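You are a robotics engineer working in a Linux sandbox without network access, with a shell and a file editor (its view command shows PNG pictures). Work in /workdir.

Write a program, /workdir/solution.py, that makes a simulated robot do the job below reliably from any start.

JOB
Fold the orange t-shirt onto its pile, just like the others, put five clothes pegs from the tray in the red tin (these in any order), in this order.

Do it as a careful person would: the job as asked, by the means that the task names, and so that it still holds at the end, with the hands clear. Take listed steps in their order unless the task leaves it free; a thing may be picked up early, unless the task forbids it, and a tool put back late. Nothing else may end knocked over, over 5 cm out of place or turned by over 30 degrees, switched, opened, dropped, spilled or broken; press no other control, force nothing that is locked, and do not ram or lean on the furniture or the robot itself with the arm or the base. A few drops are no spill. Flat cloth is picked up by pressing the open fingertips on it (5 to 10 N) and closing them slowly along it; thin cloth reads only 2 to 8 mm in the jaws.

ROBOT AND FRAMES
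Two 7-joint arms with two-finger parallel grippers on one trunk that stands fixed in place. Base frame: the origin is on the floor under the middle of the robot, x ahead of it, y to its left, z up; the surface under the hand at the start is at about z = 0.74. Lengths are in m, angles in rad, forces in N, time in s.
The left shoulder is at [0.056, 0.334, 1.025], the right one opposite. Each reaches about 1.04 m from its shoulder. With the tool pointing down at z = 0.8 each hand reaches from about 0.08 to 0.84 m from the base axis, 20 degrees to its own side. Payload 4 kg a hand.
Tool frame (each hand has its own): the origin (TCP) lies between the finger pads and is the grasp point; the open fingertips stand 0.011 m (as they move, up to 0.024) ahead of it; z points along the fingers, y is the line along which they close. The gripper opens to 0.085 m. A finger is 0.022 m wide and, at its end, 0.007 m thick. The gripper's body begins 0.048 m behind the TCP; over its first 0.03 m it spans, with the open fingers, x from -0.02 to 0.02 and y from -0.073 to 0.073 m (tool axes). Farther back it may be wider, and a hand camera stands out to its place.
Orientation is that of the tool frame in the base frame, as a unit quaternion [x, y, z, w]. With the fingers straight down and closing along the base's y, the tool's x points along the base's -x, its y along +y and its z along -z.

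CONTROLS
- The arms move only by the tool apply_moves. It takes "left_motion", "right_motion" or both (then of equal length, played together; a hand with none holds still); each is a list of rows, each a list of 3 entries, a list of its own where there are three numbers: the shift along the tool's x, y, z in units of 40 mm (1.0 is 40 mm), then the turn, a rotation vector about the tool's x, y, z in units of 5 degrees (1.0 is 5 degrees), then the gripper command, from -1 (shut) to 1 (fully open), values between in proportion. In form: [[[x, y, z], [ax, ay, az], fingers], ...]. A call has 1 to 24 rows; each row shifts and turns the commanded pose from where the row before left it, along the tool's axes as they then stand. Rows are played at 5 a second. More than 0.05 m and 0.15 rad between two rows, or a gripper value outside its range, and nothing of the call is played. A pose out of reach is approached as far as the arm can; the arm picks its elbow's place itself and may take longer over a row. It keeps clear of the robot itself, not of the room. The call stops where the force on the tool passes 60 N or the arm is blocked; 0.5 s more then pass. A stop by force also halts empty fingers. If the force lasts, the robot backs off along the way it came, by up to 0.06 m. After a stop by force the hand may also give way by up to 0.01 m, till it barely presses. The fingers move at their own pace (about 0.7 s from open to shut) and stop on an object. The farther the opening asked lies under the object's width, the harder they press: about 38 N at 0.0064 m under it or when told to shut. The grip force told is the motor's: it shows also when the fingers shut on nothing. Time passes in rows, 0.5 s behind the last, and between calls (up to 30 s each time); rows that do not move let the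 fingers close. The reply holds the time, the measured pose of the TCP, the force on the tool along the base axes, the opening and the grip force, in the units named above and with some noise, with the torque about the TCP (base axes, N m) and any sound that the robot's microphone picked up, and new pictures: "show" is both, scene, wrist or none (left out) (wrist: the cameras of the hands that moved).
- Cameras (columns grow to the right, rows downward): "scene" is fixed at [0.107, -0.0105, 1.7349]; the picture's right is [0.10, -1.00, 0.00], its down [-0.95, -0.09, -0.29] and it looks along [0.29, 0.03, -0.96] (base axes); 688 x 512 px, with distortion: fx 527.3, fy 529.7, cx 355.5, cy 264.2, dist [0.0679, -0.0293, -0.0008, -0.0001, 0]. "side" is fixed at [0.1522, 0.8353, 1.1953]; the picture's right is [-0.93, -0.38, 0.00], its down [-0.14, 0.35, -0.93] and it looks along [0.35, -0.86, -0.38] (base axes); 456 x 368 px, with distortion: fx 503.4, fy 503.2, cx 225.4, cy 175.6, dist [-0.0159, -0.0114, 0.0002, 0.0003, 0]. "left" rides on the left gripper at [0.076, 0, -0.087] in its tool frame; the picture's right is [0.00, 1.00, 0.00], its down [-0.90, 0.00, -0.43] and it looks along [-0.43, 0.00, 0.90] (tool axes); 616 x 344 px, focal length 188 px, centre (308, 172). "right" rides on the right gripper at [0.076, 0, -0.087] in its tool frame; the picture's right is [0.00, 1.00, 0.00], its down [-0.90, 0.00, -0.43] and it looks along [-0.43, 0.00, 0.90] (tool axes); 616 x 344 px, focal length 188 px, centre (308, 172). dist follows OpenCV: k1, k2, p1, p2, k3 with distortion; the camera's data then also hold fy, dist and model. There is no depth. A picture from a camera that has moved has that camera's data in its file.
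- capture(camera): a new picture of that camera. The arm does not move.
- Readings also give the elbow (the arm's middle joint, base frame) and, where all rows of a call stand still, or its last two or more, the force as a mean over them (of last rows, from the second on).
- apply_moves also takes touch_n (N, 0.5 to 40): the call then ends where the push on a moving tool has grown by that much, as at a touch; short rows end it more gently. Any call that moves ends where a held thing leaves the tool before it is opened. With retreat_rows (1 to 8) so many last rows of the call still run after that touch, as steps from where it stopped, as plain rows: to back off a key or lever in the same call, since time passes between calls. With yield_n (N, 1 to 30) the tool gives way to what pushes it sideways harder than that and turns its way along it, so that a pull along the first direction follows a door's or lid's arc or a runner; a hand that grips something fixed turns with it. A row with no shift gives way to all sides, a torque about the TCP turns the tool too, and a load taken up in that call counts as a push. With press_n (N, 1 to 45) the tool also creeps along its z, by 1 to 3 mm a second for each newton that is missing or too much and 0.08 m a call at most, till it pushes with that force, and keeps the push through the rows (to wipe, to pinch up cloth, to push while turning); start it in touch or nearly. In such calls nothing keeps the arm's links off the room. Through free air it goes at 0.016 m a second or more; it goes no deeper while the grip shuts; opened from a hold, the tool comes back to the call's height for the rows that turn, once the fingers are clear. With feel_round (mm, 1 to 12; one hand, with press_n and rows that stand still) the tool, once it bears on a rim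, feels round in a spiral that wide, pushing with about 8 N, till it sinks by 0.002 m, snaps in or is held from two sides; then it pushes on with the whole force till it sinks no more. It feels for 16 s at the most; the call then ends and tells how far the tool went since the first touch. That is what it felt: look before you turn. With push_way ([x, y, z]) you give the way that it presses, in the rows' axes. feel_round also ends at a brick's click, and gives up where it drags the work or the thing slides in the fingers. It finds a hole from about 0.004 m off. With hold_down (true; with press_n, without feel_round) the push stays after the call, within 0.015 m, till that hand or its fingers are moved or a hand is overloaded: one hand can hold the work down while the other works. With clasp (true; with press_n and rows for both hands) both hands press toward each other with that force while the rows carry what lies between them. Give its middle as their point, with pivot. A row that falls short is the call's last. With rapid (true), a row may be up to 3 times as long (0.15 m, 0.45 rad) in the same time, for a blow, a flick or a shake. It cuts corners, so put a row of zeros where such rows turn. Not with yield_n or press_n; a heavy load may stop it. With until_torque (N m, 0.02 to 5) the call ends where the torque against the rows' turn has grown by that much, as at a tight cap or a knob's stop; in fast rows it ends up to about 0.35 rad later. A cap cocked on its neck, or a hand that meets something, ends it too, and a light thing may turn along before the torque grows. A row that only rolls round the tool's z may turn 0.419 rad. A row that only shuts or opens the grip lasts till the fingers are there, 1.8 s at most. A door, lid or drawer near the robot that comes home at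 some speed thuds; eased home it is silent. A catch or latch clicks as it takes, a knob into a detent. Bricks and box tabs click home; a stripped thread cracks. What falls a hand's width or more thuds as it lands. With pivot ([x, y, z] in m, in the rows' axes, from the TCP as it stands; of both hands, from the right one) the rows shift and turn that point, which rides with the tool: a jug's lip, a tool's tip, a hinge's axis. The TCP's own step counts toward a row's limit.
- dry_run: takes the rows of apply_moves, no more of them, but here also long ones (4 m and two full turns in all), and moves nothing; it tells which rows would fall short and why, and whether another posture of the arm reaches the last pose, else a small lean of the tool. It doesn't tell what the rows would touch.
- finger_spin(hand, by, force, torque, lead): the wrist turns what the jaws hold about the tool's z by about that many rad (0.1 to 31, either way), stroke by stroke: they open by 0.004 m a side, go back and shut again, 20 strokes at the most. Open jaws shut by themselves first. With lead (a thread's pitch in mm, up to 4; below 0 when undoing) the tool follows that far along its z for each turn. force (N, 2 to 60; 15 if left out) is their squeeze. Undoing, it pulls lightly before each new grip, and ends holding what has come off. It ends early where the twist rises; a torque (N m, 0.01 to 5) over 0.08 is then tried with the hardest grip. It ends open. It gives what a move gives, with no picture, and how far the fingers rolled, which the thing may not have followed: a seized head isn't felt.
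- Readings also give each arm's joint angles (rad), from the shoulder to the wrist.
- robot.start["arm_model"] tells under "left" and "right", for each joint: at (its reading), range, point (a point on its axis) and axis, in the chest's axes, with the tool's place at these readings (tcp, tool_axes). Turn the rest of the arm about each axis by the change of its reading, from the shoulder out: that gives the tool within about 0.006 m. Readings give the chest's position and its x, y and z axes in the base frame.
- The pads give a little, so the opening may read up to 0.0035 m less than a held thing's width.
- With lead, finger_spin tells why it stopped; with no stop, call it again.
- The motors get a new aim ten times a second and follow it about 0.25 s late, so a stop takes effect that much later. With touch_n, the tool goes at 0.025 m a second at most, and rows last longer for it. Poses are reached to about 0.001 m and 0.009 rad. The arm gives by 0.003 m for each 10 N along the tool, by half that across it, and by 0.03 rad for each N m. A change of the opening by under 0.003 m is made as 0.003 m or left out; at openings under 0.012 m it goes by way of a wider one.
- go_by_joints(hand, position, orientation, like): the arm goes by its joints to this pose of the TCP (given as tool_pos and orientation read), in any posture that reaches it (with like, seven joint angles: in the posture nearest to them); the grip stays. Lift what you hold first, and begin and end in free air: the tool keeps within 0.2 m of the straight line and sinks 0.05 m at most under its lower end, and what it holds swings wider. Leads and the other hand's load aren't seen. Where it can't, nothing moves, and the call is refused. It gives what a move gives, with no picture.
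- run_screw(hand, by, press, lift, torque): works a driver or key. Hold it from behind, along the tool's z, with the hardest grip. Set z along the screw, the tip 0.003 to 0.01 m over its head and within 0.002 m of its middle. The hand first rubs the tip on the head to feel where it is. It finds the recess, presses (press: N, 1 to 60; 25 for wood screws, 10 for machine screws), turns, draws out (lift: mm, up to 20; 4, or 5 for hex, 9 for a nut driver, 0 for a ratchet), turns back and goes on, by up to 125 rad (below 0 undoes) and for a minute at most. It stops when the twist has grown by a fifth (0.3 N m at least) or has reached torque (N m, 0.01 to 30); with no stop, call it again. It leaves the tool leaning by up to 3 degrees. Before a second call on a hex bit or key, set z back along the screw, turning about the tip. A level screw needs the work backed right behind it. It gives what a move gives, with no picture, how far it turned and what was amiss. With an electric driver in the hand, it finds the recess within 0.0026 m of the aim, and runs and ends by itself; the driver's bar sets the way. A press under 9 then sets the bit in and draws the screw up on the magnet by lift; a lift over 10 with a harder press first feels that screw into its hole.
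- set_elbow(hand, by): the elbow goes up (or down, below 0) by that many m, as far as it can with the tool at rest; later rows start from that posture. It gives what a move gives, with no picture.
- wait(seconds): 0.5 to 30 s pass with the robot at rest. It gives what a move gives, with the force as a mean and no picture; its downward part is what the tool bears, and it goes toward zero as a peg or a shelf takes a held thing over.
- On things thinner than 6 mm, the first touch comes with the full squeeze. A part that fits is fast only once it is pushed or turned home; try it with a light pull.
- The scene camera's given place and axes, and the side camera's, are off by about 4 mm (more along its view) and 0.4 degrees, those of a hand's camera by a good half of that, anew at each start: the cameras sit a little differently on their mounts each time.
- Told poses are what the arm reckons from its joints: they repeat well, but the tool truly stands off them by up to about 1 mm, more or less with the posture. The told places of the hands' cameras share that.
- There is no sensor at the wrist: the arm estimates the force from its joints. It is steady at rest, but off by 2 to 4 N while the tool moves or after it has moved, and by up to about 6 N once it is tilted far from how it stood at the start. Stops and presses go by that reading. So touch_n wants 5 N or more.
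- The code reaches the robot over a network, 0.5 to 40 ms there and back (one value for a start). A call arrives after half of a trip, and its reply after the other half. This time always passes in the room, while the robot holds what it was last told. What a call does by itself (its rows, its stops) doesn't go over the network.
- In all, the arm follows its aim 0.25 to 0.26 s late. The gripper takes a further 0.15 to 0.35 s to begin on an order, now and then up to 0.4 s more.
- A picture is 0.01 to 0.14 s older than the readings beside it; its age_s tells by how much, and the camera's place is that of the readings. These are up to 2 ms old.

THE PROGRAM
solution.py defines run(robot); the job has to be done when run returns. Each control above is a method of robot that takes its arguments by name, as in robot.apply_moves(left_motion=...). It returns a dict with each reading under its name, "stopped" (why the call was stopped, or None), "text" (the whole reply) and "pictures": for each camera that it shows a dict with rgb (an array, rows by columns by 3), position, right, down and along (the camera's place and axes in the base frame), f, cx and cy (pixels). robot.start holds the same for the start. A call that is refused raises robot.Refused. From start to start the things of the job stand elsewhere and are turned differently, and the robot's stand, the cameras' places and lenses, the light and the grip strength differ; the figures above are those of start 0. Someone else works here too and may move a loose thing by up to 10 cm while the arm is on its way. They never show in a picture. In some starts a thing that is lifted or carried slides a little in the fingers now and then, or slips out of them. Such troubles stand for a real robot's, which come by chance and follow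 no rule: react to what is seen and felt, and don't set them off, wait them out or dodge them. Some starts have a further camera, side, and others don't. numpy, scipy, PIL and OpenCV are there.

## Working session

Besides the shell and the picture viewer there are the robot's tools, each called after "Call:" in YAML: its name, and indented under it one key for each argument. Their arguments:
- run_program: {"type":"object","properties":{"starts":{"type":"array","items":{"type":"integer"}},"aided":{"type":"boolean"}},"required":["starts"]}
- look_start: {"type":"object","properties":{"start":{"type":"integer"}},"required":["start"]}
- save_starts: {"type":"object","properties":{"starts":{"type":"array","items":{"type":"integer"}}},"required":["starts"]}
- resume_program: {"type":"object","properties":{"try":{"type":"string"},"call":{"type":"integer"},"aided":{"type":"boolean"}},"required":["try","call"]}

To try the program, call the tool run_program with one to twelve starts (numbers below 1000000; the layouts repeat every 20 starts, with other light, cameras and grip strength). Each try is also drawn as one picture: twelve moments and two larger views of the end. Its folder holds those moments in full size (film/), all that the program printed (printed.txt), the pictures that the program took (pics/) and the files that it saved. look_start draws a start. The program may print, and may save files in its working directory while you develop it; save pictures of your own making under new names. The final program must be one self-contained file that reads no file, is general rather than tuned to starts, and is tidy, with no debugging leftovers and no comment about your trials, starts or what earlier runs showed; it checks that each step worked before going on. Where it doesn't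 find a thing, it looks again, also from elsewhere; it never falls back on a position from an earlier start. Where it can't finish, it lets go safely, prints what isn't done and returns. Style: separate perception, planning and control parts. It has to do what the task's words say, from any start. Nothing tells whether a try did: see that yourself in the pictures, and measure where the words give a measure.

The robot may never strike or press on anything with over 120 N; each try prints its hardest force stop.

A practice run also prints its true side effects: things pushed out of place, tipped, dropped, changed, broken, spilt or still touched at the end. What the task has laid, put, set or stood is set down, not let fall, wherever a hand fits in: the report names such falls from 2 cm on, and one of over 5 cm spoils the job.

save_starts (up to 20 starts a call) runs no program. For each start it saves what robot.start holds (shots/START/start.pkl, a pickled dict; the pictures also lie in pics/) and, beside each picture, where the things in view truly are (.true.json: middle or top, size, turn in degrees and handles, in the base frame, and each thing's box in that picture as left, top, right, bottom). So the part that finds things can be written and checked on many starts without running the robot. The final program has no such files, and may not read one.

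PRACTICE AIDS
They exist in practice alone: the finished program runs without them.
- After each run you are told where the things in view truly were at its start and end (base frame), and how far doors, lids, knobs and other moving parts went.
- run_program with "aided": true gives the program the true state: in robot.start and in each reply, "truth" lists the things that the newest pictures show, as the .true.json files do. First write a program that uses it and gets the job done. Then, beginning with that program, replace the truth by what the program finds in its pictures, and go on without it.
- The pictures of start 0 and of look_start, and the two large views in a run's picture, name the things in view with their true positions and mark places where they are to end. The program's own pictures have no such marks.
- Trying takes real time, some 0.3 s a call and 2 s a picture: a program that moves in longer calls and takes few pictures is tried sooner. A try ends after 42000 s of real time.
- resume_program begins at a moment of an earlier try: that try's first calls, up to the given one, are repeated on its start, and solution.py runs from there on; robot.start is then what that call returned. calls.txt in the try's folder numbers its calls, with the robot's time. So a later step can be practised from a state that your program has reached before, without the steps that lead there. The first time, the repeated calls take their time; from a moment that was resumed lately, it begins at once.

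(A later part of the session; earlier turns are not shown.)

View /tmp/a.png

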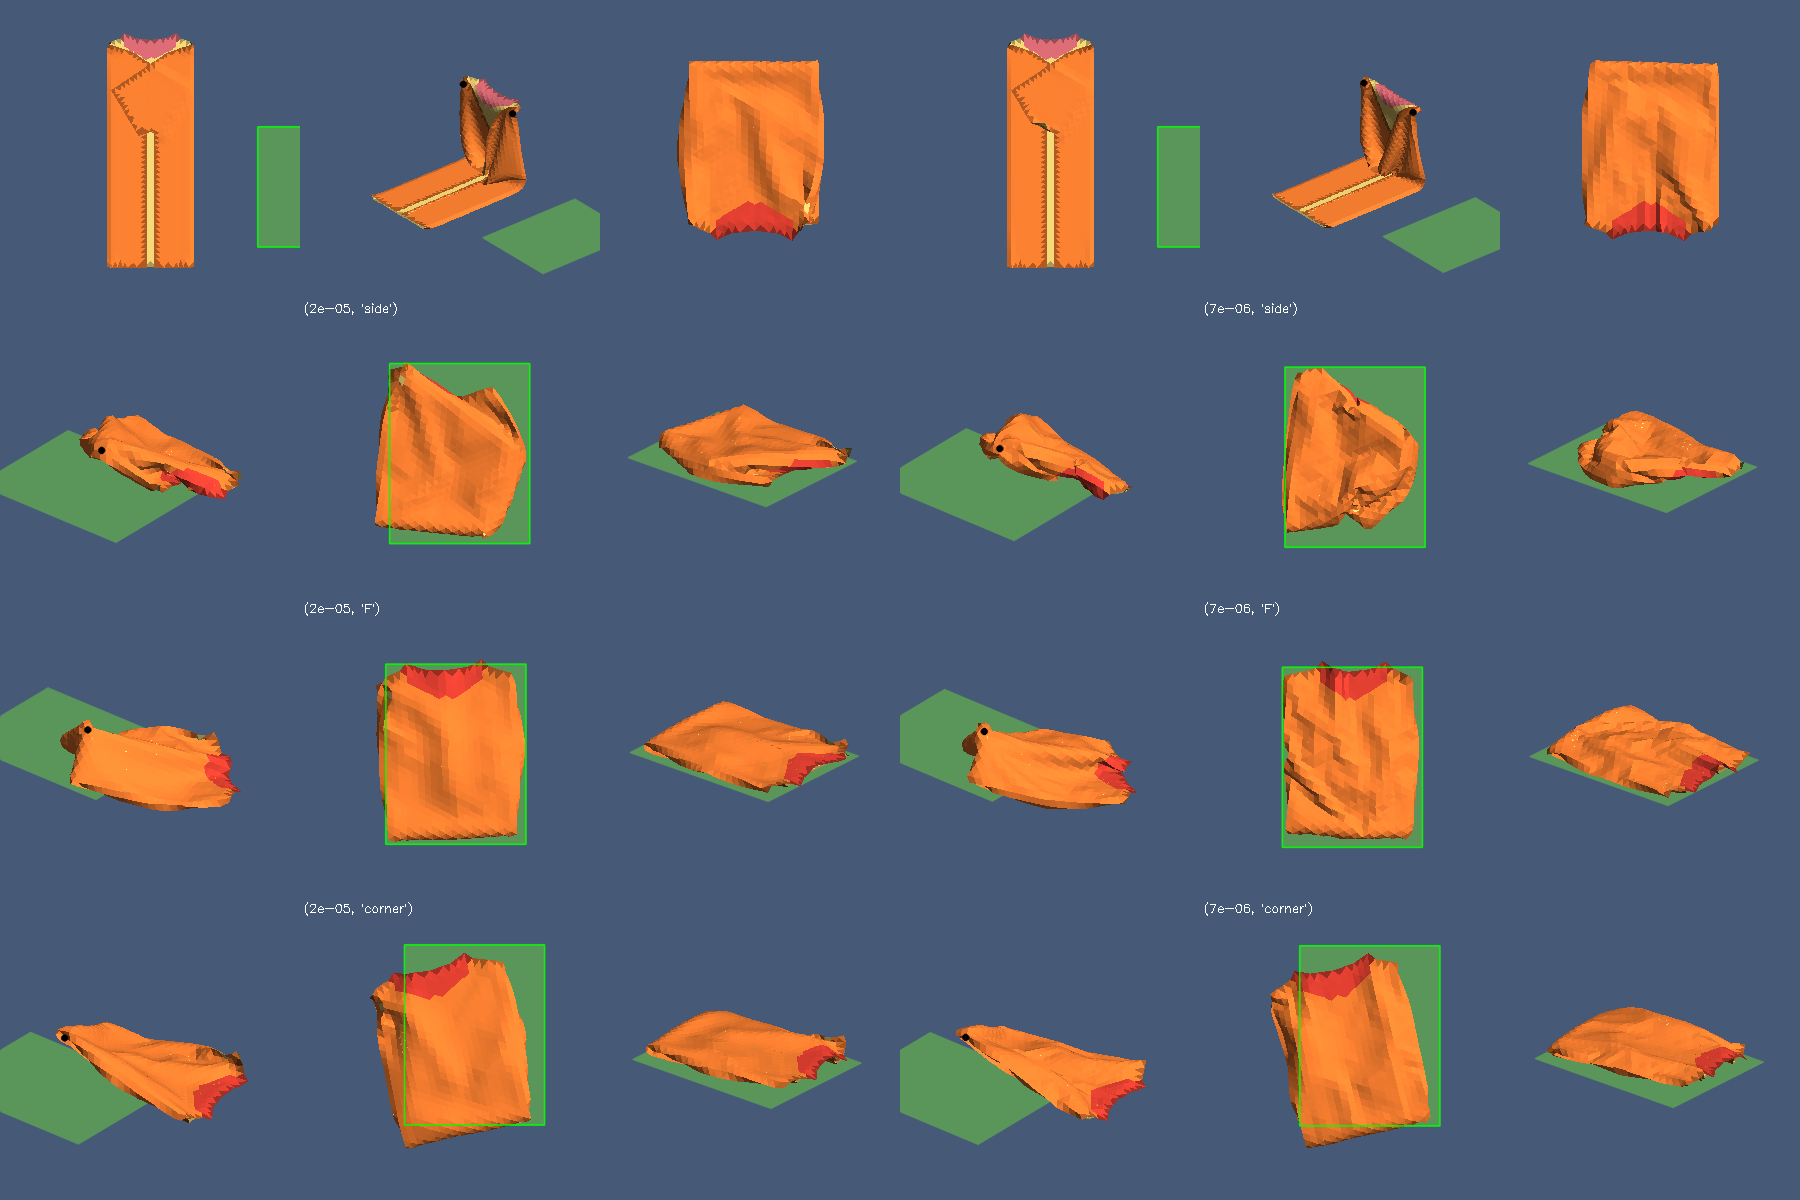

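```bash
cd /workdir; cat > dev/ctl.py <<'E'
import time, pickle
import numpy as np, cv2
from scipy.spatial.transform import Rotation as Rot

HANDS = ('left', 'right')
UP = np.array([0., 0., 1.])
TIP = 0.024
LOG = open('log.txt', 'w'); T0 = time.time()
def log(*a): print(*a, file=LOG, flush=True)

def heading(deg):
    return np.array([np.cos(np.radians(deg)), np.sin(np.radians(deg)), 0.])
def azimuth(v): return np.degrees(np.arctan2(v[1], v[0]))
def unit(v): return np.asarray(v, float) / np.linalg.norm(v)
def turn(axis, deg): return Rot.from_rotvec(np.radians(deg) * unit(axis)).as_matrix()
def tool_axes(facing, lean=0.):
    """Fingers down, camera on the side of the azimuth `facing`, then leaning that way."""
    x = heading(facing); y = np.cross(x, UP)
    return turn(y, lean) @ np.column_stack([x, y, -UP])
def finger_length(w): return TIP - 0.013 * (w / 0.085) ** 2.3

class Kin:
    def __init__(s, start, h):
        m = start['arm_model'][h]; c = np.array(start['chest position'])
        s.q0 = np.array(m['at']); s.lim = np.array(m['range']); s.pt = np.array(m['point']) + c
        s.ax = np.array(m['axis']); s.ax /= np.linalg.norm(s.ax, axis=1)[:, None]
        s.tcp = np.array(m['tcp']) + c; s.R0 = Rot.from_matrix(np.array(m['tool_axes']).T).as_matrix()
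        s.shoulder = np.r_[s.pt[0, :2], s.pt[1, 2]]
    def fk(s, q):
        R = np.eye(3); t = np.zeros(3); pts = []; axs = []
        Es = Rot.from_rotvec(s.ax * (q - s.q0)[:, None]).as_matrix()
        for i in range(7):
            pts.append(R @ s.pt[i] + t); axs.append(R @ s.ax[i])
            t = t + R @ (s.pt[i] - Es[i] @ s.pt[i]); R = R @ Es[i]
        return R @ s.tcp + t, R @ s.R0, np.array(pts), np.array(axs)
    def ik(s, p, R, q):
        q = np.array(q, float)
        for _ in range(60):
            a, A, pts, axs = s.fk(q)
            e = np.r_[p - a, .3 * Rot.from_matrix(R @ A.T).as_rotvec()]
            J = np.vstack([np.cross(axs, a - pts).T, .3 * axs.T])
            dq = J.T @ np.linalg.solve(J @ J.T + 1e-3 * np.eye(6), e)
            q = np.clip(q + dq * min(1, .3 / (abs(dq).max() + 1e-9)), s.lim[:, 0], s.lim[:, 1])
        return q
    NEAR, FAR = .29, .715
    def stretch(s, tip, R): return np.linalg.norm(tip - (.3095 + TIP) * R[:, 2] - s.shoulder)
    def lean_for(s, tip, facing, least=0.):
        for lean in sorted(np.arange(-35, 62, 1.), key=lambda a: abs(a - least)):
            if s.NEAR <= s.stretch(tip, tool_axes(facing, lean)) <= s.FAR: return lean
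        return None
    def reaching(s, tip, R):
        axis = np.cross(R[:, 2], tip - s.shoulder); d = s.stretch(tip, R)
        if s.NEAR <= d <= s.FAR: return R
        for a in np.arange(0, 90, .25):
            Q = turn(axis, a if d > s.FAR else -a) @ R
            if s.NEAR <= s.stretch(tip, Q) <= s.FAR: break
        return Q

class Bot:
    def __init__(s, robot):
        s.r = robot; s.last = robot.start; s.n = 0
        s.kin = {h: Kin(robot.start if 'arm_model' in robot.start else MODEL, h) for h in HANDS}
        s.opening = {h: s.last[h + '_width'] if s.last[h + '_gripper_force'] < 5 else 0. for h in HANDS}
    def axes(s, h): return Rot.from_quat(s.last[h + '_orientation']).as_matrix()
    def tip(s, h): return np.array(s.last[h + '_tool_pos']) + TIP * s.axes(h)[:, 2]
    def note(s, tag, hands=HANDS):
        r = s.last
        log('%-8s t=%.1f real=%.0f' % (tag, r['t'], time.time() - T0), *[
            '| %s tip=%s F=%s w=%.4f g=%.0f' % (h[0], s.tip(h).round(4).tolist(), r[h + '_ft_force'], r[h + '_width'], r[h + '_gripper_force']) for h in hands])
        for l in r['text'].split('\n'):
            if ':' not in l[:22] and 'joints allow' not in l or 'sound' in l: log('     !', l[:260])
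    def rows(s, h, path):
        p, R = np.array(s.last[h + '_tool_pos']), s.axes(h); out = []
        for tip, Q, w in path:
            q = tip - TIP * Q[:, 2]
            out.append([(R.T @ (q - p) / .04).tolist(), (Rot.from_matrix(R.T @ Q).as_rotvec() / np.radians(5)).tolist(), float(np.clip(w / .0425 - 1, -1, 1))])
            p, R = q, Q
        return out
    def play(s, paths, tag='', **kw):
        n = len(next(iter(paths.values()))); per = -(-n // -(-n // 24))
        for i in range(0, n, per):
            s.last = s.r.apply_moves(**{h + '_motion': s.rows(h, p[i:i + per]) for h, p in paths.items()}, **kw)
            for h, p in paths.items(): s.opening[h] = p[i:i + per][-1][2]
            s.note(tag, list(paths))
            if s.last['stopped']: break
        return s.last
    def route(s, ways, speed=.2, spin=.6):
        cur = {h: (s.tip(h), s.axes(h), s.opening[h]) for h in ways}; paths = {h: [] for h in ways}
        for i in range(len(next(iter(ways.values())))):
            nxt = {}; n = 1
            for h in ways:
                w = tuple(ways[h][i]) + (None, None)
                nxt[h] = tuple(c if a is None else a for a, c in zip(w, cur[h]))
                n = max(n, np.linalg.norm(nxt[h][0] - cur[h][0]) / (speed * .2), Rot.from_matrix(cur[h][1].T @ nxt[h][1]).magnitude() / (spin * .2))
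            n = int(np.ceil(n - .05))
            for h in ways:
                rv = Rot.from_matrix(cur[h][1].T @ nxt[h][1]).as_rotvec()
                for f in np.arange(1, n + 1) / n:
                    paths[h].append((cur[h][0] * (1 - f) + f * np.asarray(nxt[h][0]), cur[h][1] @ Rot.from_rotvec(rv * f).as_matrix(), nxt[h][2]))
            cur = nxt
        return paths
    def through(s, ways, speed=.2, tag='', **kw): return s.play(s.route(ways, speed), tag, **kw)
    def go(s, h, tip, R=None, w=None, **kw): return s.through({h: [(tip, R, w)]}, **kw)
    def by_joints(s, h, tip, R):
        p = np.array(tip) - TIP * R[:, 2]
        s.last = s.r.go_by_joints(hand=h, position=p.tolist(), orientation=Rot.from_matrix(R).as_quat().tolist(), like=s.kin[h].ik(p, R, [0, .3, 0, 1.5, 0, 1.2, 0]).tolist())
        s.note('joints', [h])
    def snap(s, name, cams=('scene',)):
        out = {}
        for c in cams:
            if c == 'side' and c not in s.r.start['pictures']: continue
            r = s.r.capture(camera=c); out[c] = r['pictures'][c]
        for t in r.get('truth', []):
            if t['name'] == 'orange t-shirt': log('   truth', t['own_corners'], t['neck'], t['top_z'])
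        pickle.dump(out, open('snap_%02d_%s.pkl' % (s.n, name), 'wb')); s.n += 1
        return out
E
cat > dev/e4.py <<'E'
VAR = {  # keyed by the left hand's start y
 .3552: dict(w=.04, a=.046, mode='press', n=8),
 .3112: dict(w=.025, a=.032, mode='press', n=6),
 .2169: dict(w=.05, a=.035, mode='press', n=10),
 .2370: dict(w=.04, a=.046, mode='pos', n=8),
 .2641: dict(w=.04, a=.028, mode='both', n=8),
 .3424: dict(w=.04, a=.028, mode='pos', n=5),
}
def low(R, w): return -R[2, 2] * (finger_length(w) - TIP) + .011 * abs(R[2, 0])
def run(robot):
    v = VAR[min(VAR, key=lambda k: abs(k - robot.start['left_tool_pos'][1]))]; log(v)
    b = Bot(robot); Z = .74
    sh = [t for t in robot.start['truth'] if t['name'] == 'orange t-shirt'][0]
    xh = sh['own_corners'][0][0]; yc = sh['neck'][1]; hw = .135; w = v['w']
    b.by_joints('right', [.55, -.3, 1.05], tool_axes(0, 15)); b.by_joints('left', [.45, .15, 1.0], tool_axes(-90, 0))
    sg = 1
    G = {'left': (np.array([xh + v['a'], yc + sg * .234, Z]), -90, -heading(0)),
         'right': (np.array([xh + .53, yc + sg * .377, Z]) - heading(sg * 92) * (v['a'] + .006), sg * 20, heading(sg * 110))}
    R = {h: tool_axes(f, b.kin[h].lean_for(p, f)) for h, (p, f, o) in G.items()}
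    at = lambda h, ww, z: G[h][0] + G[h][2] * ww / 2 + UP * (z + low(R[h], ww))
    b.through({h: [(at(h, w, .1), R[h], w), (at(h, w, .014),)] for h in HANDS}, tag='over')
    ws = list(np.linspace(w, 0, v['n'] + 1)[1:])
    def closing(h, n0=0):
        p = b.tip(h)
        return [(p, R[h], w)] * n0 + [(p + at(h, x, 0) - at(h, w, 0), R[h], x) for x in ws + [0]]
    for h in HANDS: b.go(h, at(h, w, -.01), touch_n=5, tag='touch')
    if v['mode'] == 'press':
        for h in HANDS: b.play({h: closing(h, 2)}, press_n=7, push_way=(R[h].T @ -UP).tolist(), tag='pinch')
    elif v['mode'] == 'both': b.play({h: closing(h, 2) for h in HANDS}, press_n=7, tag='pinch')
    else: b.play({h: [(p - UP * .001, Q, x) for p, Q, x in closing(h)] for h in HANDS}, tag='pinch')
    b.snap('pinch', HANDS)
    ways = {}
    for h in HANDS:
        p = G[h][0]; r = sg * (p[1] - yc) - hw; ways[h] = []
        for k in range(1, 9):
            a = np.pi * k / 8
            tip = np.array([p[0], yc + sg * (hw + r * np.cos(a)), Z + .005 + .6 * r * np.sin(a) + .015 * k / 8])
            ways[h].append((tip, b.kin[h].reaching(tip, R[h])))
    b.through({h: x[:4] for h, x in ways.items()}, speed=.15, tag='up'); b.snap('mid', HANDS + ('side', 'scene'))
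    b.through({h: x[4:] for h, x in ways.items()}, speed=.15, tag='down'); b.snap('down', HANDS + ('side', 'scene'))
    b.through({h: [(None, None, .03), (b.tip(h) + UP * .01,), (b.tip(h) + UP * .02,), (b.tip(h) + UP * .1,)] for h in HANDS}, tag='free')
    b.through({'left': [(np.array([.35, .1, 1.05]), tool_axes(-70, 10), .085)], 'right': [(np.array([.62, yc - .05, 1.1]), tool_axes(0, 20), .085)]}, tag='look')
    b.snap('end', HANDS + ('side', 'scene'))
    b.last = robot.wait(seconds=1); b.note('wait'); b.last = robot.wait(seconds=1); b.note('wait')
E
cat dev/ctl.py dev/e4.py > solution.py
cat > dev/fake.py <<'E'
"""Kinematic stand-in for the robot: catches slips in the code and rows that are too long."""
import pickle, json, glob, sys, numpy as np, importlib.util
from scipy.spatial.transform import Rotation as Rot
class Fake:
    class Refused(Exception): pass
    def __init__(s,n):
        s.start=pickle.load(open(f'/workdir/shots/{n}/start.pkl','rb')); s.st=dict(s.start); s.st['text']=''
        s.start['truth']=json.load(open(f'/workdir/shots/{n}/pics/000_scene.true.json'))['things']
    def apply_moves(s,**k):
        n=0
        for h in('left','right'):
            rows=k.get(h+'_motion')
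            if not rows: continue
            n=len(rows); assert n<=24; p=np.array(s.st[h+'_tool_pos']); R=Rot.from_quat(s.st[h+'_orientation']).as_matrix()
            for d,r,g in rows:
                assert np.linalg.norm(d)*.04<=.05 and np.radians(np.linalg.norm(r)*5)<=.15 and abs(g)<=1,(d,r,g)
                p=p+R@d*.04; R=R@Rot.from_rotvec(np.radians(5)*np.array(r)).as_matrix()
            if k.get('touch_n'): p[2]+=.012
            s.st.update({h+'_tool_pos':p.tolist(),h+'_orientation':Rot.from_matrix(R).as_quat().tolist(),h+'_width':max(.003,(g+1)*.0425)})
        s.st['t']+=.2*n+.5; return dict(s.st)
    def go_by_joints(s,hand,position,orientation,like=None):
        s.st.update({hand+'_tool_pos':position,hand+'_orientation':orientation}); return dict(s.st)
    def capture(s,camera): return dict(s.st)
    def wait(s,seconds): return dict(s.st)
if __name__=='__main__':
    import os; os.makedirs('/tmp/fk',exist_ok=True); os.chdir('/tmp/fk'); sys.path.insert(0,'/workdir'); import solution
    for n in sys.argv[1:]: solution.run(Fake(n))
E
python3 dev/fake.py 0 9 11 && head -16 /tmp/fk/log.txt | cut -c1-170
```

```text
{'w': 0.04, 'a': 0.046, 'mode': 'press', 'n': 8}
joints   t=0.0 real=0 | r tip=[0.55, -0.3, 1.05] F=[0.0, 0.0, 0.0] w=0.0852 g=0
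     ! 
joints   t=0.0 real=0 | l tip=[0.45, 0.15, 1.0] F=[0.0, 0.0, 0.0] w=0.0852 g=0
     ! 
over     t=3.9 real=0 | l tip=[0.259, 0.034, 0.7517] F=[0.0, 0.0, 0.0] w=0.0400 g=0 | r tip=[0.758, 0.1438, 0.7562] F=[0.0, 0.0, 0.0] w=0.0400 g=0
     ! 
touch    t=4.6 real=0 | l tip=[0.259, 0.034, 0.7397] F=[0.0, 0.0, 0.0] w=0.0400 g=0
     ! 
touch    t=5.3 real=0 | r tip=[0.758, 0.1438, 0.7442] F=[0.0, 0.0, 0.0] w=0.0400 g=0
     ! 
pinch    t=8.0 real=0 | l tip=[0.279, 0.034, 0.742] F=[0.0, 0.0, 0.0] w=0.0030 g=0
     ! 
pinch    t=10.7 real=0 | r tip=[0.7648, 0.125, 0.7463] F=[0.0, 0.0, 0.0] w=0.0030 g=0
     ! 
up       t=13.2 real=0 | l tip=[0.279, -0.065, 0.8119] F=[0.0, 0.0, 0.0] w=0.0030 g=0 | r tip=[0.7648, -0.065, 0.8665] F=[0.0, 0.0, 0.0] w=0.0030 g=0
```

```bash
cd /workdir && ls dev runs | head -80 && wc -l solution.py dev/*.py && cat dev/ctl.py
```

```text
dev:
c1.py
c2.py
c3.py
c4.py
c5.py
cloth.py
ctl.py
e1.py
e2.py
e3.py
e4.py
fake.py
jit.py
kin.py
lib.py
ortho.py
packet_1e-05.pkl
packet_2e-05.pkl
packet_5e-06.pkl
packet_7e-06.pkl
pk2_1.1e-05.pkl
pk2_1e-05.pkl
pk2_2.1e-05.pkl
pk2_2e-05.pkl
sheet.py
strip_1e-05.pkl
strip_2e-05.pkl
strip_5e-06.pkl
strip_7e-06.pkl
up_1.1e-05.pkl
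up_1e-05.pkl
up_2.1e-05.pkl
up_2e-05.pkl

runs:
002_start8
003_start8
004_start8
005_start0
005_start10
005_start14
005_start17
005_start18
005_start19
005_start3
005_start6
  160 solution.py
   11 dev/c1.py
   32 dev/c2.py
   23 dev/c3.py
   26 dev/c4.py
   27 dev/c5.py
  181 dev/cloth.py
  116 dev/ctl.py
   17 dev/e1.py
   14 dev/e2.py
   16 dev/e3.py
   44 dev/e4.py
   27 dev/fake.py
  124 dev/jit.py
   30 dev/kin.py
   80 dev/lib.py
   23 dev/ortho.py
   21 dev/sheet.py
  972 total
import time, pickle
import numpy as np, cv2
from scipy.spatial.transform import Rotation as Rot

HANDS = ('left', 'right')
UP = np.array([0., 0., 1.])
TIP = 0.024
LOG = open('log.txt', 'w'); T0 = time.time()
def log(*a): print(*a, file=LOG, flush=True)

def heading(deg):
    return np.array([np.cos(np.radians(deg)), np.sin(np.radians(deg)), 0.])
def azimuth(v): return np.degrees(np.arctan2(v[1], v[0]))
def unit(v): return np.asarray(v, float) / np.linalg.norm(v)
def turn(axis, deg): return Rot.from_rotvec(np.radians(deg) * unit(axis)).as_matrix()
def tool_axes(facing, lean=0.):
    """Fingers down, camera on the side of the azimuth `facing`, then leaning that way."""
    x = heading(facing); y = np.cross(x, UP)
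    return turn(y, lean) @ np.column_stack([x, y, -UP])
def finger_length(w): return TIP - 0.013 * (w / 0.085) ** 2.3

class Kin:
    def __init__(s, start, h):
        m = start['arm_model'][h]; c = np.array(start['chest position'])
        s.q0 = np.array(m['at']); s.lim = np.array(m['range']); s.pt = np.array(m['point']) + c
        s.ax = np.array(m['axis']); s.ax /= np.linalg.norm(s.ax, axis=1)[:, None]
        s.tcp = np.array(m['tcp']) + c; s.R0 = Rot.from_matrix(np.array(m['tool_axes']).T).as_matrix()
        s.shoulder = np.r_[s.pt[0, :2], s.pt[1, 2]]
    def fk(s, q):
        R = np.eye(3); t = np.zeros(3); pts = []; axs = []
        Es = Rot.from_rotvec(s.ax * (q - s.q0)[:, None]).as_matrix()
        for i in range(7):
            pts.append(R @ s.pt[i] + t); axs.append(R @ s.ax[i])
            t = t + R @ (s.pt[i] - Es[i] @ s.pt[i]); R = R @ Es[i]
        return R @ s.tcp + t, R @ s.R0, np.array(pts), np.array(axs)
    def ik(s, p, R, q):
        q = np.array(q, float)
        for _ in range(60):
            a, A, pts, axs = s.fk(q)
            e = np.r_[p - a, .3 * Rot.from_matrix(R @ A.T).as_rotvec()]
            J = np.vstack([np.cross(axs, a - pts).T, .3 * axs.T])
            dq = J.T @ np.linalg.solve(J @ J.T + 1e-3 * np.eye(6), e)
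            q = np.clip(q + dq * min(1, .3 / (abs(dq).max() + 1e-9)), s.lim[:, 0], s.lim[:, 1])
        return q
    NEAR, FAR = .29, .715
    def stretch(s, tip, R): return np.linalg.norm(tip - (.3095 + TIP) * R[:, 2] - s.shoulder)
    def lean_for(s, tip, facing, least=0.):
        for lean in sorted(np.arange(-35, 62, 1.), key=lambda a: abs(a - least)):
            if s.NEAR <= s.stretch(tip, tool_axes(facing, lean)) <= s.FAR: return lean
        return None
    def reaching(s, tip, R):
        axis = np.cross(R[:, 2], tip - s.shoulder); d = s.stretch(tip, R)
        if s.NEAR <= d <= s.FAR: return R
        for a in np.arange(0, 90, .25):
            Q = turn(axis, a if d > s.FAR else -a) @ R
            if s.NEAR <= s.stretch(tip, Q) <= s.FAR: break
        return Q

class Bot:
    def __init__(s, robot):
        s.r = robot; s.last = robot.start; s.n = 0
        s.kin = {h: Kin(robot.start if 'arm_model' in robot.start else MODEL, h) for h in HANDS}
        s.opening = {h: s.last[h + '_width'] if s.last[h + '_gripper_force'] < 5 else 0. for h in HANDS}
    def axes(s, h): return Rot.from_quat(s.last[h + '_orientation']).as_matrix()
    def tip(s, h): return np.array(s.last[h + '_tool_pos']) + TIP * s.axes(h)[:, 2]
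    def note(s, tag, hands=HANDS):
        r = s.last
        log('%-8s t=%.1f real=%.0f' % (tag, r['t'], time.time() - T0), *[
            '| %s tip=%s F=%s w=%.4f g=%.0f' % (h[0], s.tip(h).round(4).tolist(), r[h + '_ft_force'], r[h + '_width'], r[h + '_gripper_force']) for h in hands])
        for l in r['text'].split('\n'):
            if ':' not in l[:22] and 'joints allow' not in l or 'sound' in l: log('     !', l[:260])
    def rows(s, h, path):
        p, R = np.array(s.last[h + '_tool_pos']), s.axes(h); out = []
        for tip, Q, w in path:
            q = tip - TIP * Q[:, 2]
            out.append([(R.T @ (q - p) / .04).tolist(), (Rot.from_matrix(R.T @ Q).as_rotvec() / np.radians(5)).tolist(), float(np.clip(w / .0425 - 1, -1, 1))])
            p, R = q, Q
        return out
    def play(s, paths, tag='', **kw):
        n = len(next(iter(paths.values()))); per = -(-n // -(-n // 24))
        for i in range(0, n, per):
            s.last = s.r.apply_moves(**{h + '_motion': s.rows(h, p[i:i + per]) for h, p in paths.items()}, **kw)
            for h, p in paths.items(): s.opening[h] = p[i:i + per][-1][2]
            s.note(tag, list(paths))
            if s.last['stopped']: break
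        return s.last
    def route(s, ways, speed=.2, spin=.6):
        cur = {h: (s.tip(h), s.axes(h), s.opening[h]) for h in ways}; paths = {h: [] for h in ways}
        for i in range(len(next(iter(ways.values())))):
            nxt = {}; n = 1
            for h in ways:
                w = tuple(ways[h][i]) + (None, None)
                nxt[h] = tuple(c if a is None else a for a, c in zip(w, cur[h]))
                n = max(n, np.linalg.norm(nxt[h][0] - cur[h][0]) / (speed * .2), Rot.from_matrix(cur[h][1].T @ nxt[h][1]).magnitude() / (spin * .2))
            n = int(np.ceil(n - .05))
            for h in ways:
                rv = Rot.from_matrix(cur[h][1].T @ nxt[h][1]).as_rotvec()
                for f in np.arange(1, n + 1) / n:
                    paths[h].append((cur[h][0] * (1 - f) + f * np.asarray(nxt[h][0]), cur[h][1] @ Rot.from_rotvec(rv * f).as_matrix(), nxt[h][2]))
            cur = nxt
        return paths
    def through(s, ways, speed=.2, tag='', **kw): return s.play(s.route(ways, speed), tag, **kw)
    def go(s, h, tip, R=None, w=None, **kw): return s.through({h: [(tip, R, w)]}, **kw)
    def by_joints(s, h, tip, R):
        p = np.array(tip) - TIP * R[:, 2]
        s.last = s.r.go_by_joints(hand=h, position=p.tolist(), orientation=Rot.from_matrix(R).as_quat().tolist(), like=s.kin[h].ik(p, R, [0, .3, 0, 1.5, 0, 1.2, 0]).tolist())
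        s.note('joints', [h])
    def snap(s, name, cams=('scene',)):
        out = {}
        for c in cams:
            if c == 'side' and c not in s.r.start['pictures']: continue
            r = s.r.capture(camera=c); out[c] = r['pictures'][c]
        for t in r.get('truth', []):
            if t['name'] == 'orange t-shirt': log('   truth', t['own_corners'], t['neck'], t['top_z'])
        pickle.dump(out, open('snap_%02d_%s.pkl' % (s.n, name), 'wb')); s.n += 1
        return out
```

```bash
cd /workdir && cat dev/e4.py
```

```text
VAR = {  # keyed by the left hand's start y
 .3552: dict(w=.04, a=.046, mode='press', n=8),
 .3112: dict(w=.025, a=.032, mode='press', n=6),
 .2169: dict(w=.05, a=.035, mode='press', n=10),
 .2370: dict(w=.04, a=.046, mode='pos', n=8),
 .2641: dict(w=.04, a=.028, mode='both', n=8),
 .3424: dict(w=.04, a=.028, mode='pos', n=5),
}
def low(R, w): return -R[2, 2] * (finger_length(w) - TIP) + .011 * abs(R[2, 0])
def run(robot):
    v = VAR[min(VAR, key=lambda k: abs(k - robot.start['left_tool_pos'][1]))]; log(v)
    b = Bot(robot); Z = .74
    sh = [t for t in robot.start['truth'] if t['name'] == 'orange t-shirt'][0]
    xh = sh['own_corners'][0][0]; yc = sh['neck'][1]; hw = .135; w = v['w']
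    b.by_joints('right', [.55, -.3, 1.05], tool_axes(0, 15)); b.by_joints('left', [.45, .15, 1.0], tool_axes(-90, 0))
    sg = 1
    G = {'left': (np.array([xh + v['a'], yc + sg * .234, Z]), -90, -heading(0)),
         'right': (np.array([xh + .53, yc + sg * .377, Z]) - heading(sg * 92) * (v['a'] + .006), sg * 20, heading(sg * 110))}
    R = {h: tool_axes(f, b.kin[h].lean_for(p, f)) for h, (p, f, o) in G.items()}
    at = lambda h, ww, z: G[h][0] + G[h][2] * ww / 2 + UP * (z + low(R[h], ww))
    b.through({h: [(at(h, w, .1), R[h], w), (at(h, w, .014),)] for h in HANDS}, tag='over')
    ws = list(np.linspace(w, 0, v['n'] + 1)[1:])
    def closing(h, n0=0):
        p = b.tip(h)
        return [(p, R[h], w)] * n0 + [(p + at(h, x, 0) - at(h, w, 0), R[h], x) for x in ws + [0]]
    for h in HANDS: b.go(h, at(h, w, -.01), touch_n=5, tag='touch')
    if v['mode'] == 'press':
        for h in HANDS: b.play({h: closing(h, 2)}, press_n=7, push_way=(R[h].T @ -UP).tolist(), tag='pinch')
    elif v['mode'] == 'both': b.play({h: closing(h, 2) for h in HANDS}, press_n=7, tag='pinch')
    else: b.play({h: [(p - UP * .001, Q, x) for p, Q, x in closing(h)] for h in HANDS}, tag='pinch')
    b.snap('pinch', HANDS)
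    ways = {}
    for h in HANDS:
        p = G[h][0]; r = sg * (p[1] - yc) - hw; ways[h] = []
        for k in range(1, 9):
            a = np.pi * k / 8
            tip = np.array([p[0], yc + sg * (hw + r * np.cos(a)), Z + .005 + .6 * r * np.sin(a) + .015 * k / 8])
            ways[h].append((tip, b.kin[h].reaching(tip, R[h])))
    b.through({h: x[:4] for h, x in ways.items()}, speed=.15, tag='up'); b.snap('mid', HANDS + ('side', 'scene'))
    b.through({h: x[4:] for h, x in ways.items()}, speed=.15, tag='down'); b.snap('down', HANDS + ('side', 'scene'))
    b.through({h: [(None, None, .03), (b.tip(h) + UP * .01,), (b.tip(h) + UP * .02,), (b.tip(h) + UP * .1,)] for h in HANDS}, tag='free')
    b.through({'left': [(np.array([.35, .1, 1.05]), tool_axes(-70, 10), .085)], 'right': [(np.array([.62, yc - .05, 1.1]), tool_axes(0, 20), .085)]}, tag='look')
    b.snap('end', HANDS + ('side', 'scene'))
    b.last = robot.wait(seconds=1); b.note('wait'); b.last = robot.wait(seconds=1); b.note('wait')
```

Call:
run_program:
  starts: [0,2,5,9,11,12]
  aided: true

```text
start 0: the program ran to its end; ended at 40 s after 27 calls; force stops 0; side effects: none; picture: runs/006_start0/film.png
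truly, at the start (base frame, m): orange t-shirt middle [0.6, -0.2, 0.742], its own corners (two of the hem, then the upper outer ends) [[0.233, -0.449, 0.742], [0.233, 0.049, 0.742], [0.782, 0.162, 0.741], [0.783, -0.562, 0.741]], the middle of its top edge [0.913, -0.2, 0.742], 100% lying open; clothes peg middle [0.431, 0.167, 0.752], turned -70.0 degrees; peg tin top [0.295, 0.132, 0.744], turned -82.0 degrees; clothes peg middle [0.545, 0.201, 0.752], turned -68.0 degrees; clothes peg middle [0.584, 0.213, 0.752], turned -76.0 degrees; clothes peg middle [0.469, 0.178, 0.752], turned -77.0 degrees; clothes peg middle [0.507, 0.19, 0.752], turned -71.0 degrees; tray middle [0.507, 0.19, 0.748], turned -73.0 degrees; red tin middle [0.295, 0.132, 0.762], turned -82.0 degrees
truly, at the end (base frame, m): orange t-shirt middle [0.601, -0.255, 0.745], its own corners (two of the hem, then the upper outer ends) [[0.233, -0.447, 0.742], [0.262, -0.153, 0.755], [0.785, -0.249, 0.774], [0.783, -0.56, 0.741]], the middle of its top edge [0.912, -0.197, 0.742], 76% lying open; clothes peg middle [0.431, 0.167, 0.752], turned -70.0 degrees; peg tin top [0.295, 0.132, 0.744], turned -82.0 degrees; clothes peg middle [0.545, 0.201, 0.752], turned -68.0 degrees; clothes peg middle [0.584, 0.213, 0.752], turned -76.0 degrees; clothes peg middle [0.469, 0.178, 0.752], turned -77.0 degrees; clothes peg middle [0.507, 0.19, 0.752], turned -71.0 degrees; red tin middle [0.295, 0.132, 0.762], turned -82.0 degrees; tray middle [0.507, 0.19, 0.748], turned -73.0 degrees

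start 2: the program ran to its end; ended at 38 s after 27 calls; force stops 0; side effects: none; picture: runs/006_start2/film.png
truly, at the start (base frame, m): orange t-shirt middle [0.6, -0.2, 0.742], its own corners (two of the hem, then the upper outer ends) [[0.233, -0.449, 0.742], [0.233, 0.049, 0.742], [0.782, 0.162, 0.741], [0.783, -0.562, 0.741]], the middle of its top edge [0.913, -0.2, 0.742], 100% lying open; clothes peg middle [0.482, 0.202, 0.752], turned -87.0 degrees; peg tin top [0.357, 0.234, 0.744], turned -77.0 degrees; clothes peg middle [0.602, 0.202, 0.752], turned -85.0 degrees; clothes peg middle [0.642, 0.202, 0.752], turned -93.0 degrees; clothes peg middle [0.522, 0.202, 0.752], turned -94.0 degrees; clothes peg middle [0.562, 0.202, 0.752], turned -88.0 degrees; red tin middle [0.357, 0.234, 0.762], turned -77.0 degrees; tray middle [0.562, 0.202, 0.748], turned -90.0 degrees
truly, at the end (base frame, m): orange t-shirt middle [0.6, -0.251, 0.745], its own corners (two of the hem, then the upper outer ends) [[0.233, -0.448, 0.742], [0.25, -0.169, 0.751], [0.766, -0.25, 0.77], [0.784, -0.56, 0.741]], the middle of its top edge [0.911, -0.197, 0.742], 77% lying open; clothes peg middle [0.482, 0.202, 0.752], turned -87.0 degrees; peg tin top [0.357, 0.234, 0.744], turned -77.0 degrees; clothes peg middle [0.602, 0.202, 0.752], turned -85.0 degrees; clothes peg middle [0.642, 0.202, 0.752], turned -93.0 degrees; clothes peg middle [0.522, 0.202, 0.752], turned -94.0 degrees; clothes peg middle [0.562, 0.202, 0.752], turned -88.0 degrees; red tin middle [0.357, 0.234, 0.762], turned -77.0 degrees; tray middle [0.562, 0.202, 0.748], turned -90.0 degrees

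start 5: the program ran to its end; ended at 42 s after 27 calls; force stops 0; side effects: none; picture: runs/006_start5/film.png
truly, at the start (base frame, m): orange t-shirt middle [0.6, -0.2, 0.742], its own corners (two of the hem, then the upper outer ends) [[0.233, -0.449, 0.742], [0.233, 0.049, 0.742], [0.782, 0.162, 0.741], [0.782, -0.562, 0.741]], the middle of its top edge [0.913, -0.2, 0.742], 100% lying open; clothes peg middle [0.537, 0.134, 0.752], turned -77.0 degrees; peg tin top [0.29, 0.174, 0.744], turned -92.0 degrees; clothes peg middle [0.498, 0.128, 0.752], turned -80.0 degrees; clothes peg middle [0.458, 0.122, 0.752], turned -86.0 degrees; clothes peg middle [0.419, 0.116, 0.752], turned -79.0 degrees; clothes peg middle [0.577, 0.139, 0.752], turned -85.0 degrees; tray middle [0.498, 0.128, 0.748], turned -82.0 degrees; red tin middle [0.29, 0.174, 0.762], turned -92.0 degrees
truly, at the end (base frame, m): orange t-shirt middle [0.6, -0.256, 0.745], its own corners (two of the hem, then the upper outer ends) [[0.233, -0.449, 0.742], [0.261, -0.152, 0.76], [0.788, -0.27, 0.767], [0.783, -0.561, 0.741]], the middle of its top edge [0.912, -0.199, 0.742], 76% lying open; clothes peg middle [0.537, 0.134, 0.752], turned -77.0 degrees; peg tin top [0.29, 0.174, 0.744], turned -92.0 degrees; clothes peg middle [0.498, 0.128, 0.752], turned -80.0 degrees; clothes peg middle [0.458, 0.122, 0.752], turned -86.0 degrees; clothes peg middle [0.419, 0.116, 0.752], turned -79.0 degrees; clothes peg middle [0.577, 0.139, 0.752], turned -85.0 degrees; red tin middle [0.29, 0.174, 0.762], turned -92.0 degrees; tray middle [0.498, 0.128, 0.748], turned -82.0 degrees

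start 9: the program ran to its end; ended at 37 s after 26 calls; force stops 0; side effects: none; picture: runs/006_start9/film.png
truly, at the start (base frame, m): orange t-shirt middle [0.6, -0.2, 0.742], its own corners (two of the hem, then the upper outer ends) [[0.233, -0.449, 0.742], [0.233, 0.049, 0.742], [0.782, 0.162, 0.741], [0.782, -0.562, 0.741]], the middle of its top edge [0.913, -0.2, 0.742], 100% lying open; clothes peg middle [0.452, 0.162, 0.752], turned -103.0 degrees; peg tin top [0.292, 0.192, 0.744], turned -96.0 degrees; clothes peg middle [0.571, 0.145, 0.752], turned -102.0 degrees; clothes peg middle [0.492, 0.156, 0.752], turned -97.0 degrees; clothes peg middle [0.412, 0.168, 0.752], turned -96.0 degrees; clothes peg middle [0.531, 0.151, 0.752], turned -94.0 degrees; tray middle [0.492, 0.156, 0.748], turned -99.0 degrees; red tin middle [0.292, 0.192, 0.762], turned -96.0 degrees
truly, at the end (base frame, m): orange t-shirt middle [0.601, -0.256, 0.745], its own corners (two of the hem, then the upper outer ends) [[0.233, -0.448, 0.742], [0.268, -0.154, 0.765], [0.783, -0.253, 0.781], [0.783, -0.561, 0.741]], the middle of its top edge [0.911, -0.198, 0.742], 76% lying open; clothes peg middle [0.452, 0.162, 0.752], turned -103.0 degrees; peg tin top [0.292, 0.192, 0.744], turned -96.0 degrees; clothes peg middle [0.571, 0.145, 0.752], turned -102.0 degrees; clothes peg middle [0.492, 0.156, 0.752], turned -97.0 degrees; clothes peg middle [0.412, 0.168, 0.752], turned -96.0 degrees; clothes peg middle [0.531, 0.151, 0.752], turned -94.0 degrees; red tin middle [0.292, 0.192, 0.762], turned -96.0 degrees; tray middle [0.492, 0.156, 0.748], turned -99.0 degrees

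start 11: the program ran to its end; ended at 37 s after 26 calls; force stops 0; side effects: none; picture: runs/006_start11/film.png
truly, at the start (base frame, m): orange t-shirt middle [0.6, -0.2, 0.742], its own corners (two of the hem, then the upper outer ends) [[0.233, -0.449, 0.742], [0.233, 0.049, 0.742], [0.782, 0.162, 0.741], [0.782, -0.562, 0.741]], the middle of its top edge [0.913, -0.2, 0.742], 100% lying open; clothes peg middle [0.538, 0.182, 0.752], turned -89.0 degrees; peg tin top [0.294, 0.151, 0.744], turned -74.0 degrees; clothes peg middle [0.578, 0.179, 0.752], turned -97.0 degrees; clothes peg middle [0.459, 0.187, 0.752], turned -98.0 degrees; clothes peg middle [0.498, 0.184, 0.752], turned -92.0 degrees; clothes peg middle [0.419, 0.19, 0.752], turned -91.0 degrees; tray middle [0.498, 0.184, 0.748], turned -94.0 degrees; red tin middle [0.294, 0.151, 0.762], turned -74.0 degrees
truly, at the end (base frame, m): orange t-shirt middle [0.6, -0.249, 0.745], its own corners (two of the hem, then the upper outer ends) [[0.234, -0.447, 0.742], [0.256, -0.162, 0.764], [0.761, -0.262, 0.758], [0.783, -0.559, 0.741]], the middle of its top edge [0.912, -0.195, 0.742], 78% lying open; clothes peg middle [0.538, 0.182, 0.752], turned -89.0 degrees; peg tin top [0.294, 0.151, 0.744], turned -74.0 degrees; clothes peg middle [0.578, 0.179, 0.752], turned -97.0 degrees; clothes peg middle [0.459, 0.187, 0.752], turned -98.0 degrees; clothes peg middle [0.498, 0.184, 0.752], turned -92.0 degrees; clothes peg middle [0.419, 0.19, 0.752], turned -91.0 degrees; red tin middle [0.294, 0.151, 0.762], turned -74.0 degrees; tray middle [0.498, 0.184, 0.748], turned -94.0 degrees

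start 12: the program ran to its end; ended at 42 s after 26 calls; force stops 0; side effects: none; picture: runs/006_start12/film.png
truly, at the start (base frame, m): orange t-shirt middle [0.6, -0.2, 0.742], its own corners (two of the hem, then the upper outer ends) [[0.233, -0.449, 0.742], [0.233, 0.049, 0.742], [0.782, 0.162, 0.741], [0.782, -0.562, 0.741]], the middle of its top edge [0.913, -0.2, 0.742], 100% lying open; clothes peg middle [0.558, 0.203, 0.752], turned -82.0 degrees; peg tin top [0.325, 0.166, 0.744], turned -86.0 degrees; clothes peg middle [0.518, 0.201, 0.752], turned -85.0 degrees; clothes peg middle [0.598, 0.206, 0.752], turned -90.0 degrees; clothes peg middle [0.439, 0.196, 0.752], turned -84.0 degrees; clothes peg middle [0.478, 0.199, 0.752], turned -91.0 degrees; tray middle [0.518, 0.201, 0.748], turned -87.0 degrees; red tin middle [0.325, 0.166, 0.762], turned -86.0 degrees
truly, at the end (base frame, m): orange t-shirt middle [0.599, -0.249, 0.745], its own corners (two of the hem, then the upper outer ends) [[0.233, -0.448, 0.742], [0.251, -0.169, 0.771], [0.763, -0.266, 0.761], [0.783, -0.561, 0.741]], the middle of its top edge [0.911, -0.198, 0.742], 79% lying open; clothes peg middle [0.558, 0.203, 0.752], turned -82.0 degrees; peg tin top [0.325, 0.166, 0.744], turned -86.0 degrees; clothes peg middle [0.518, 0.201, 0.752], turned -85.0 degrees; clothes peg middle [0.598, 0.206, 0.752], turned -90.0 degrees; clothes peg middle [0.439, 0.196, 0.752], turned -84.0 degrees; clothes peg middle [0.478, 0.199, 0.752], turned -91.0 degrees; red tin middle [0.325, 0.166, 0.762], turned -86.0 degrees; tray middle [0.518, 0.201, 0.748], turned -87.0 degrees
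```

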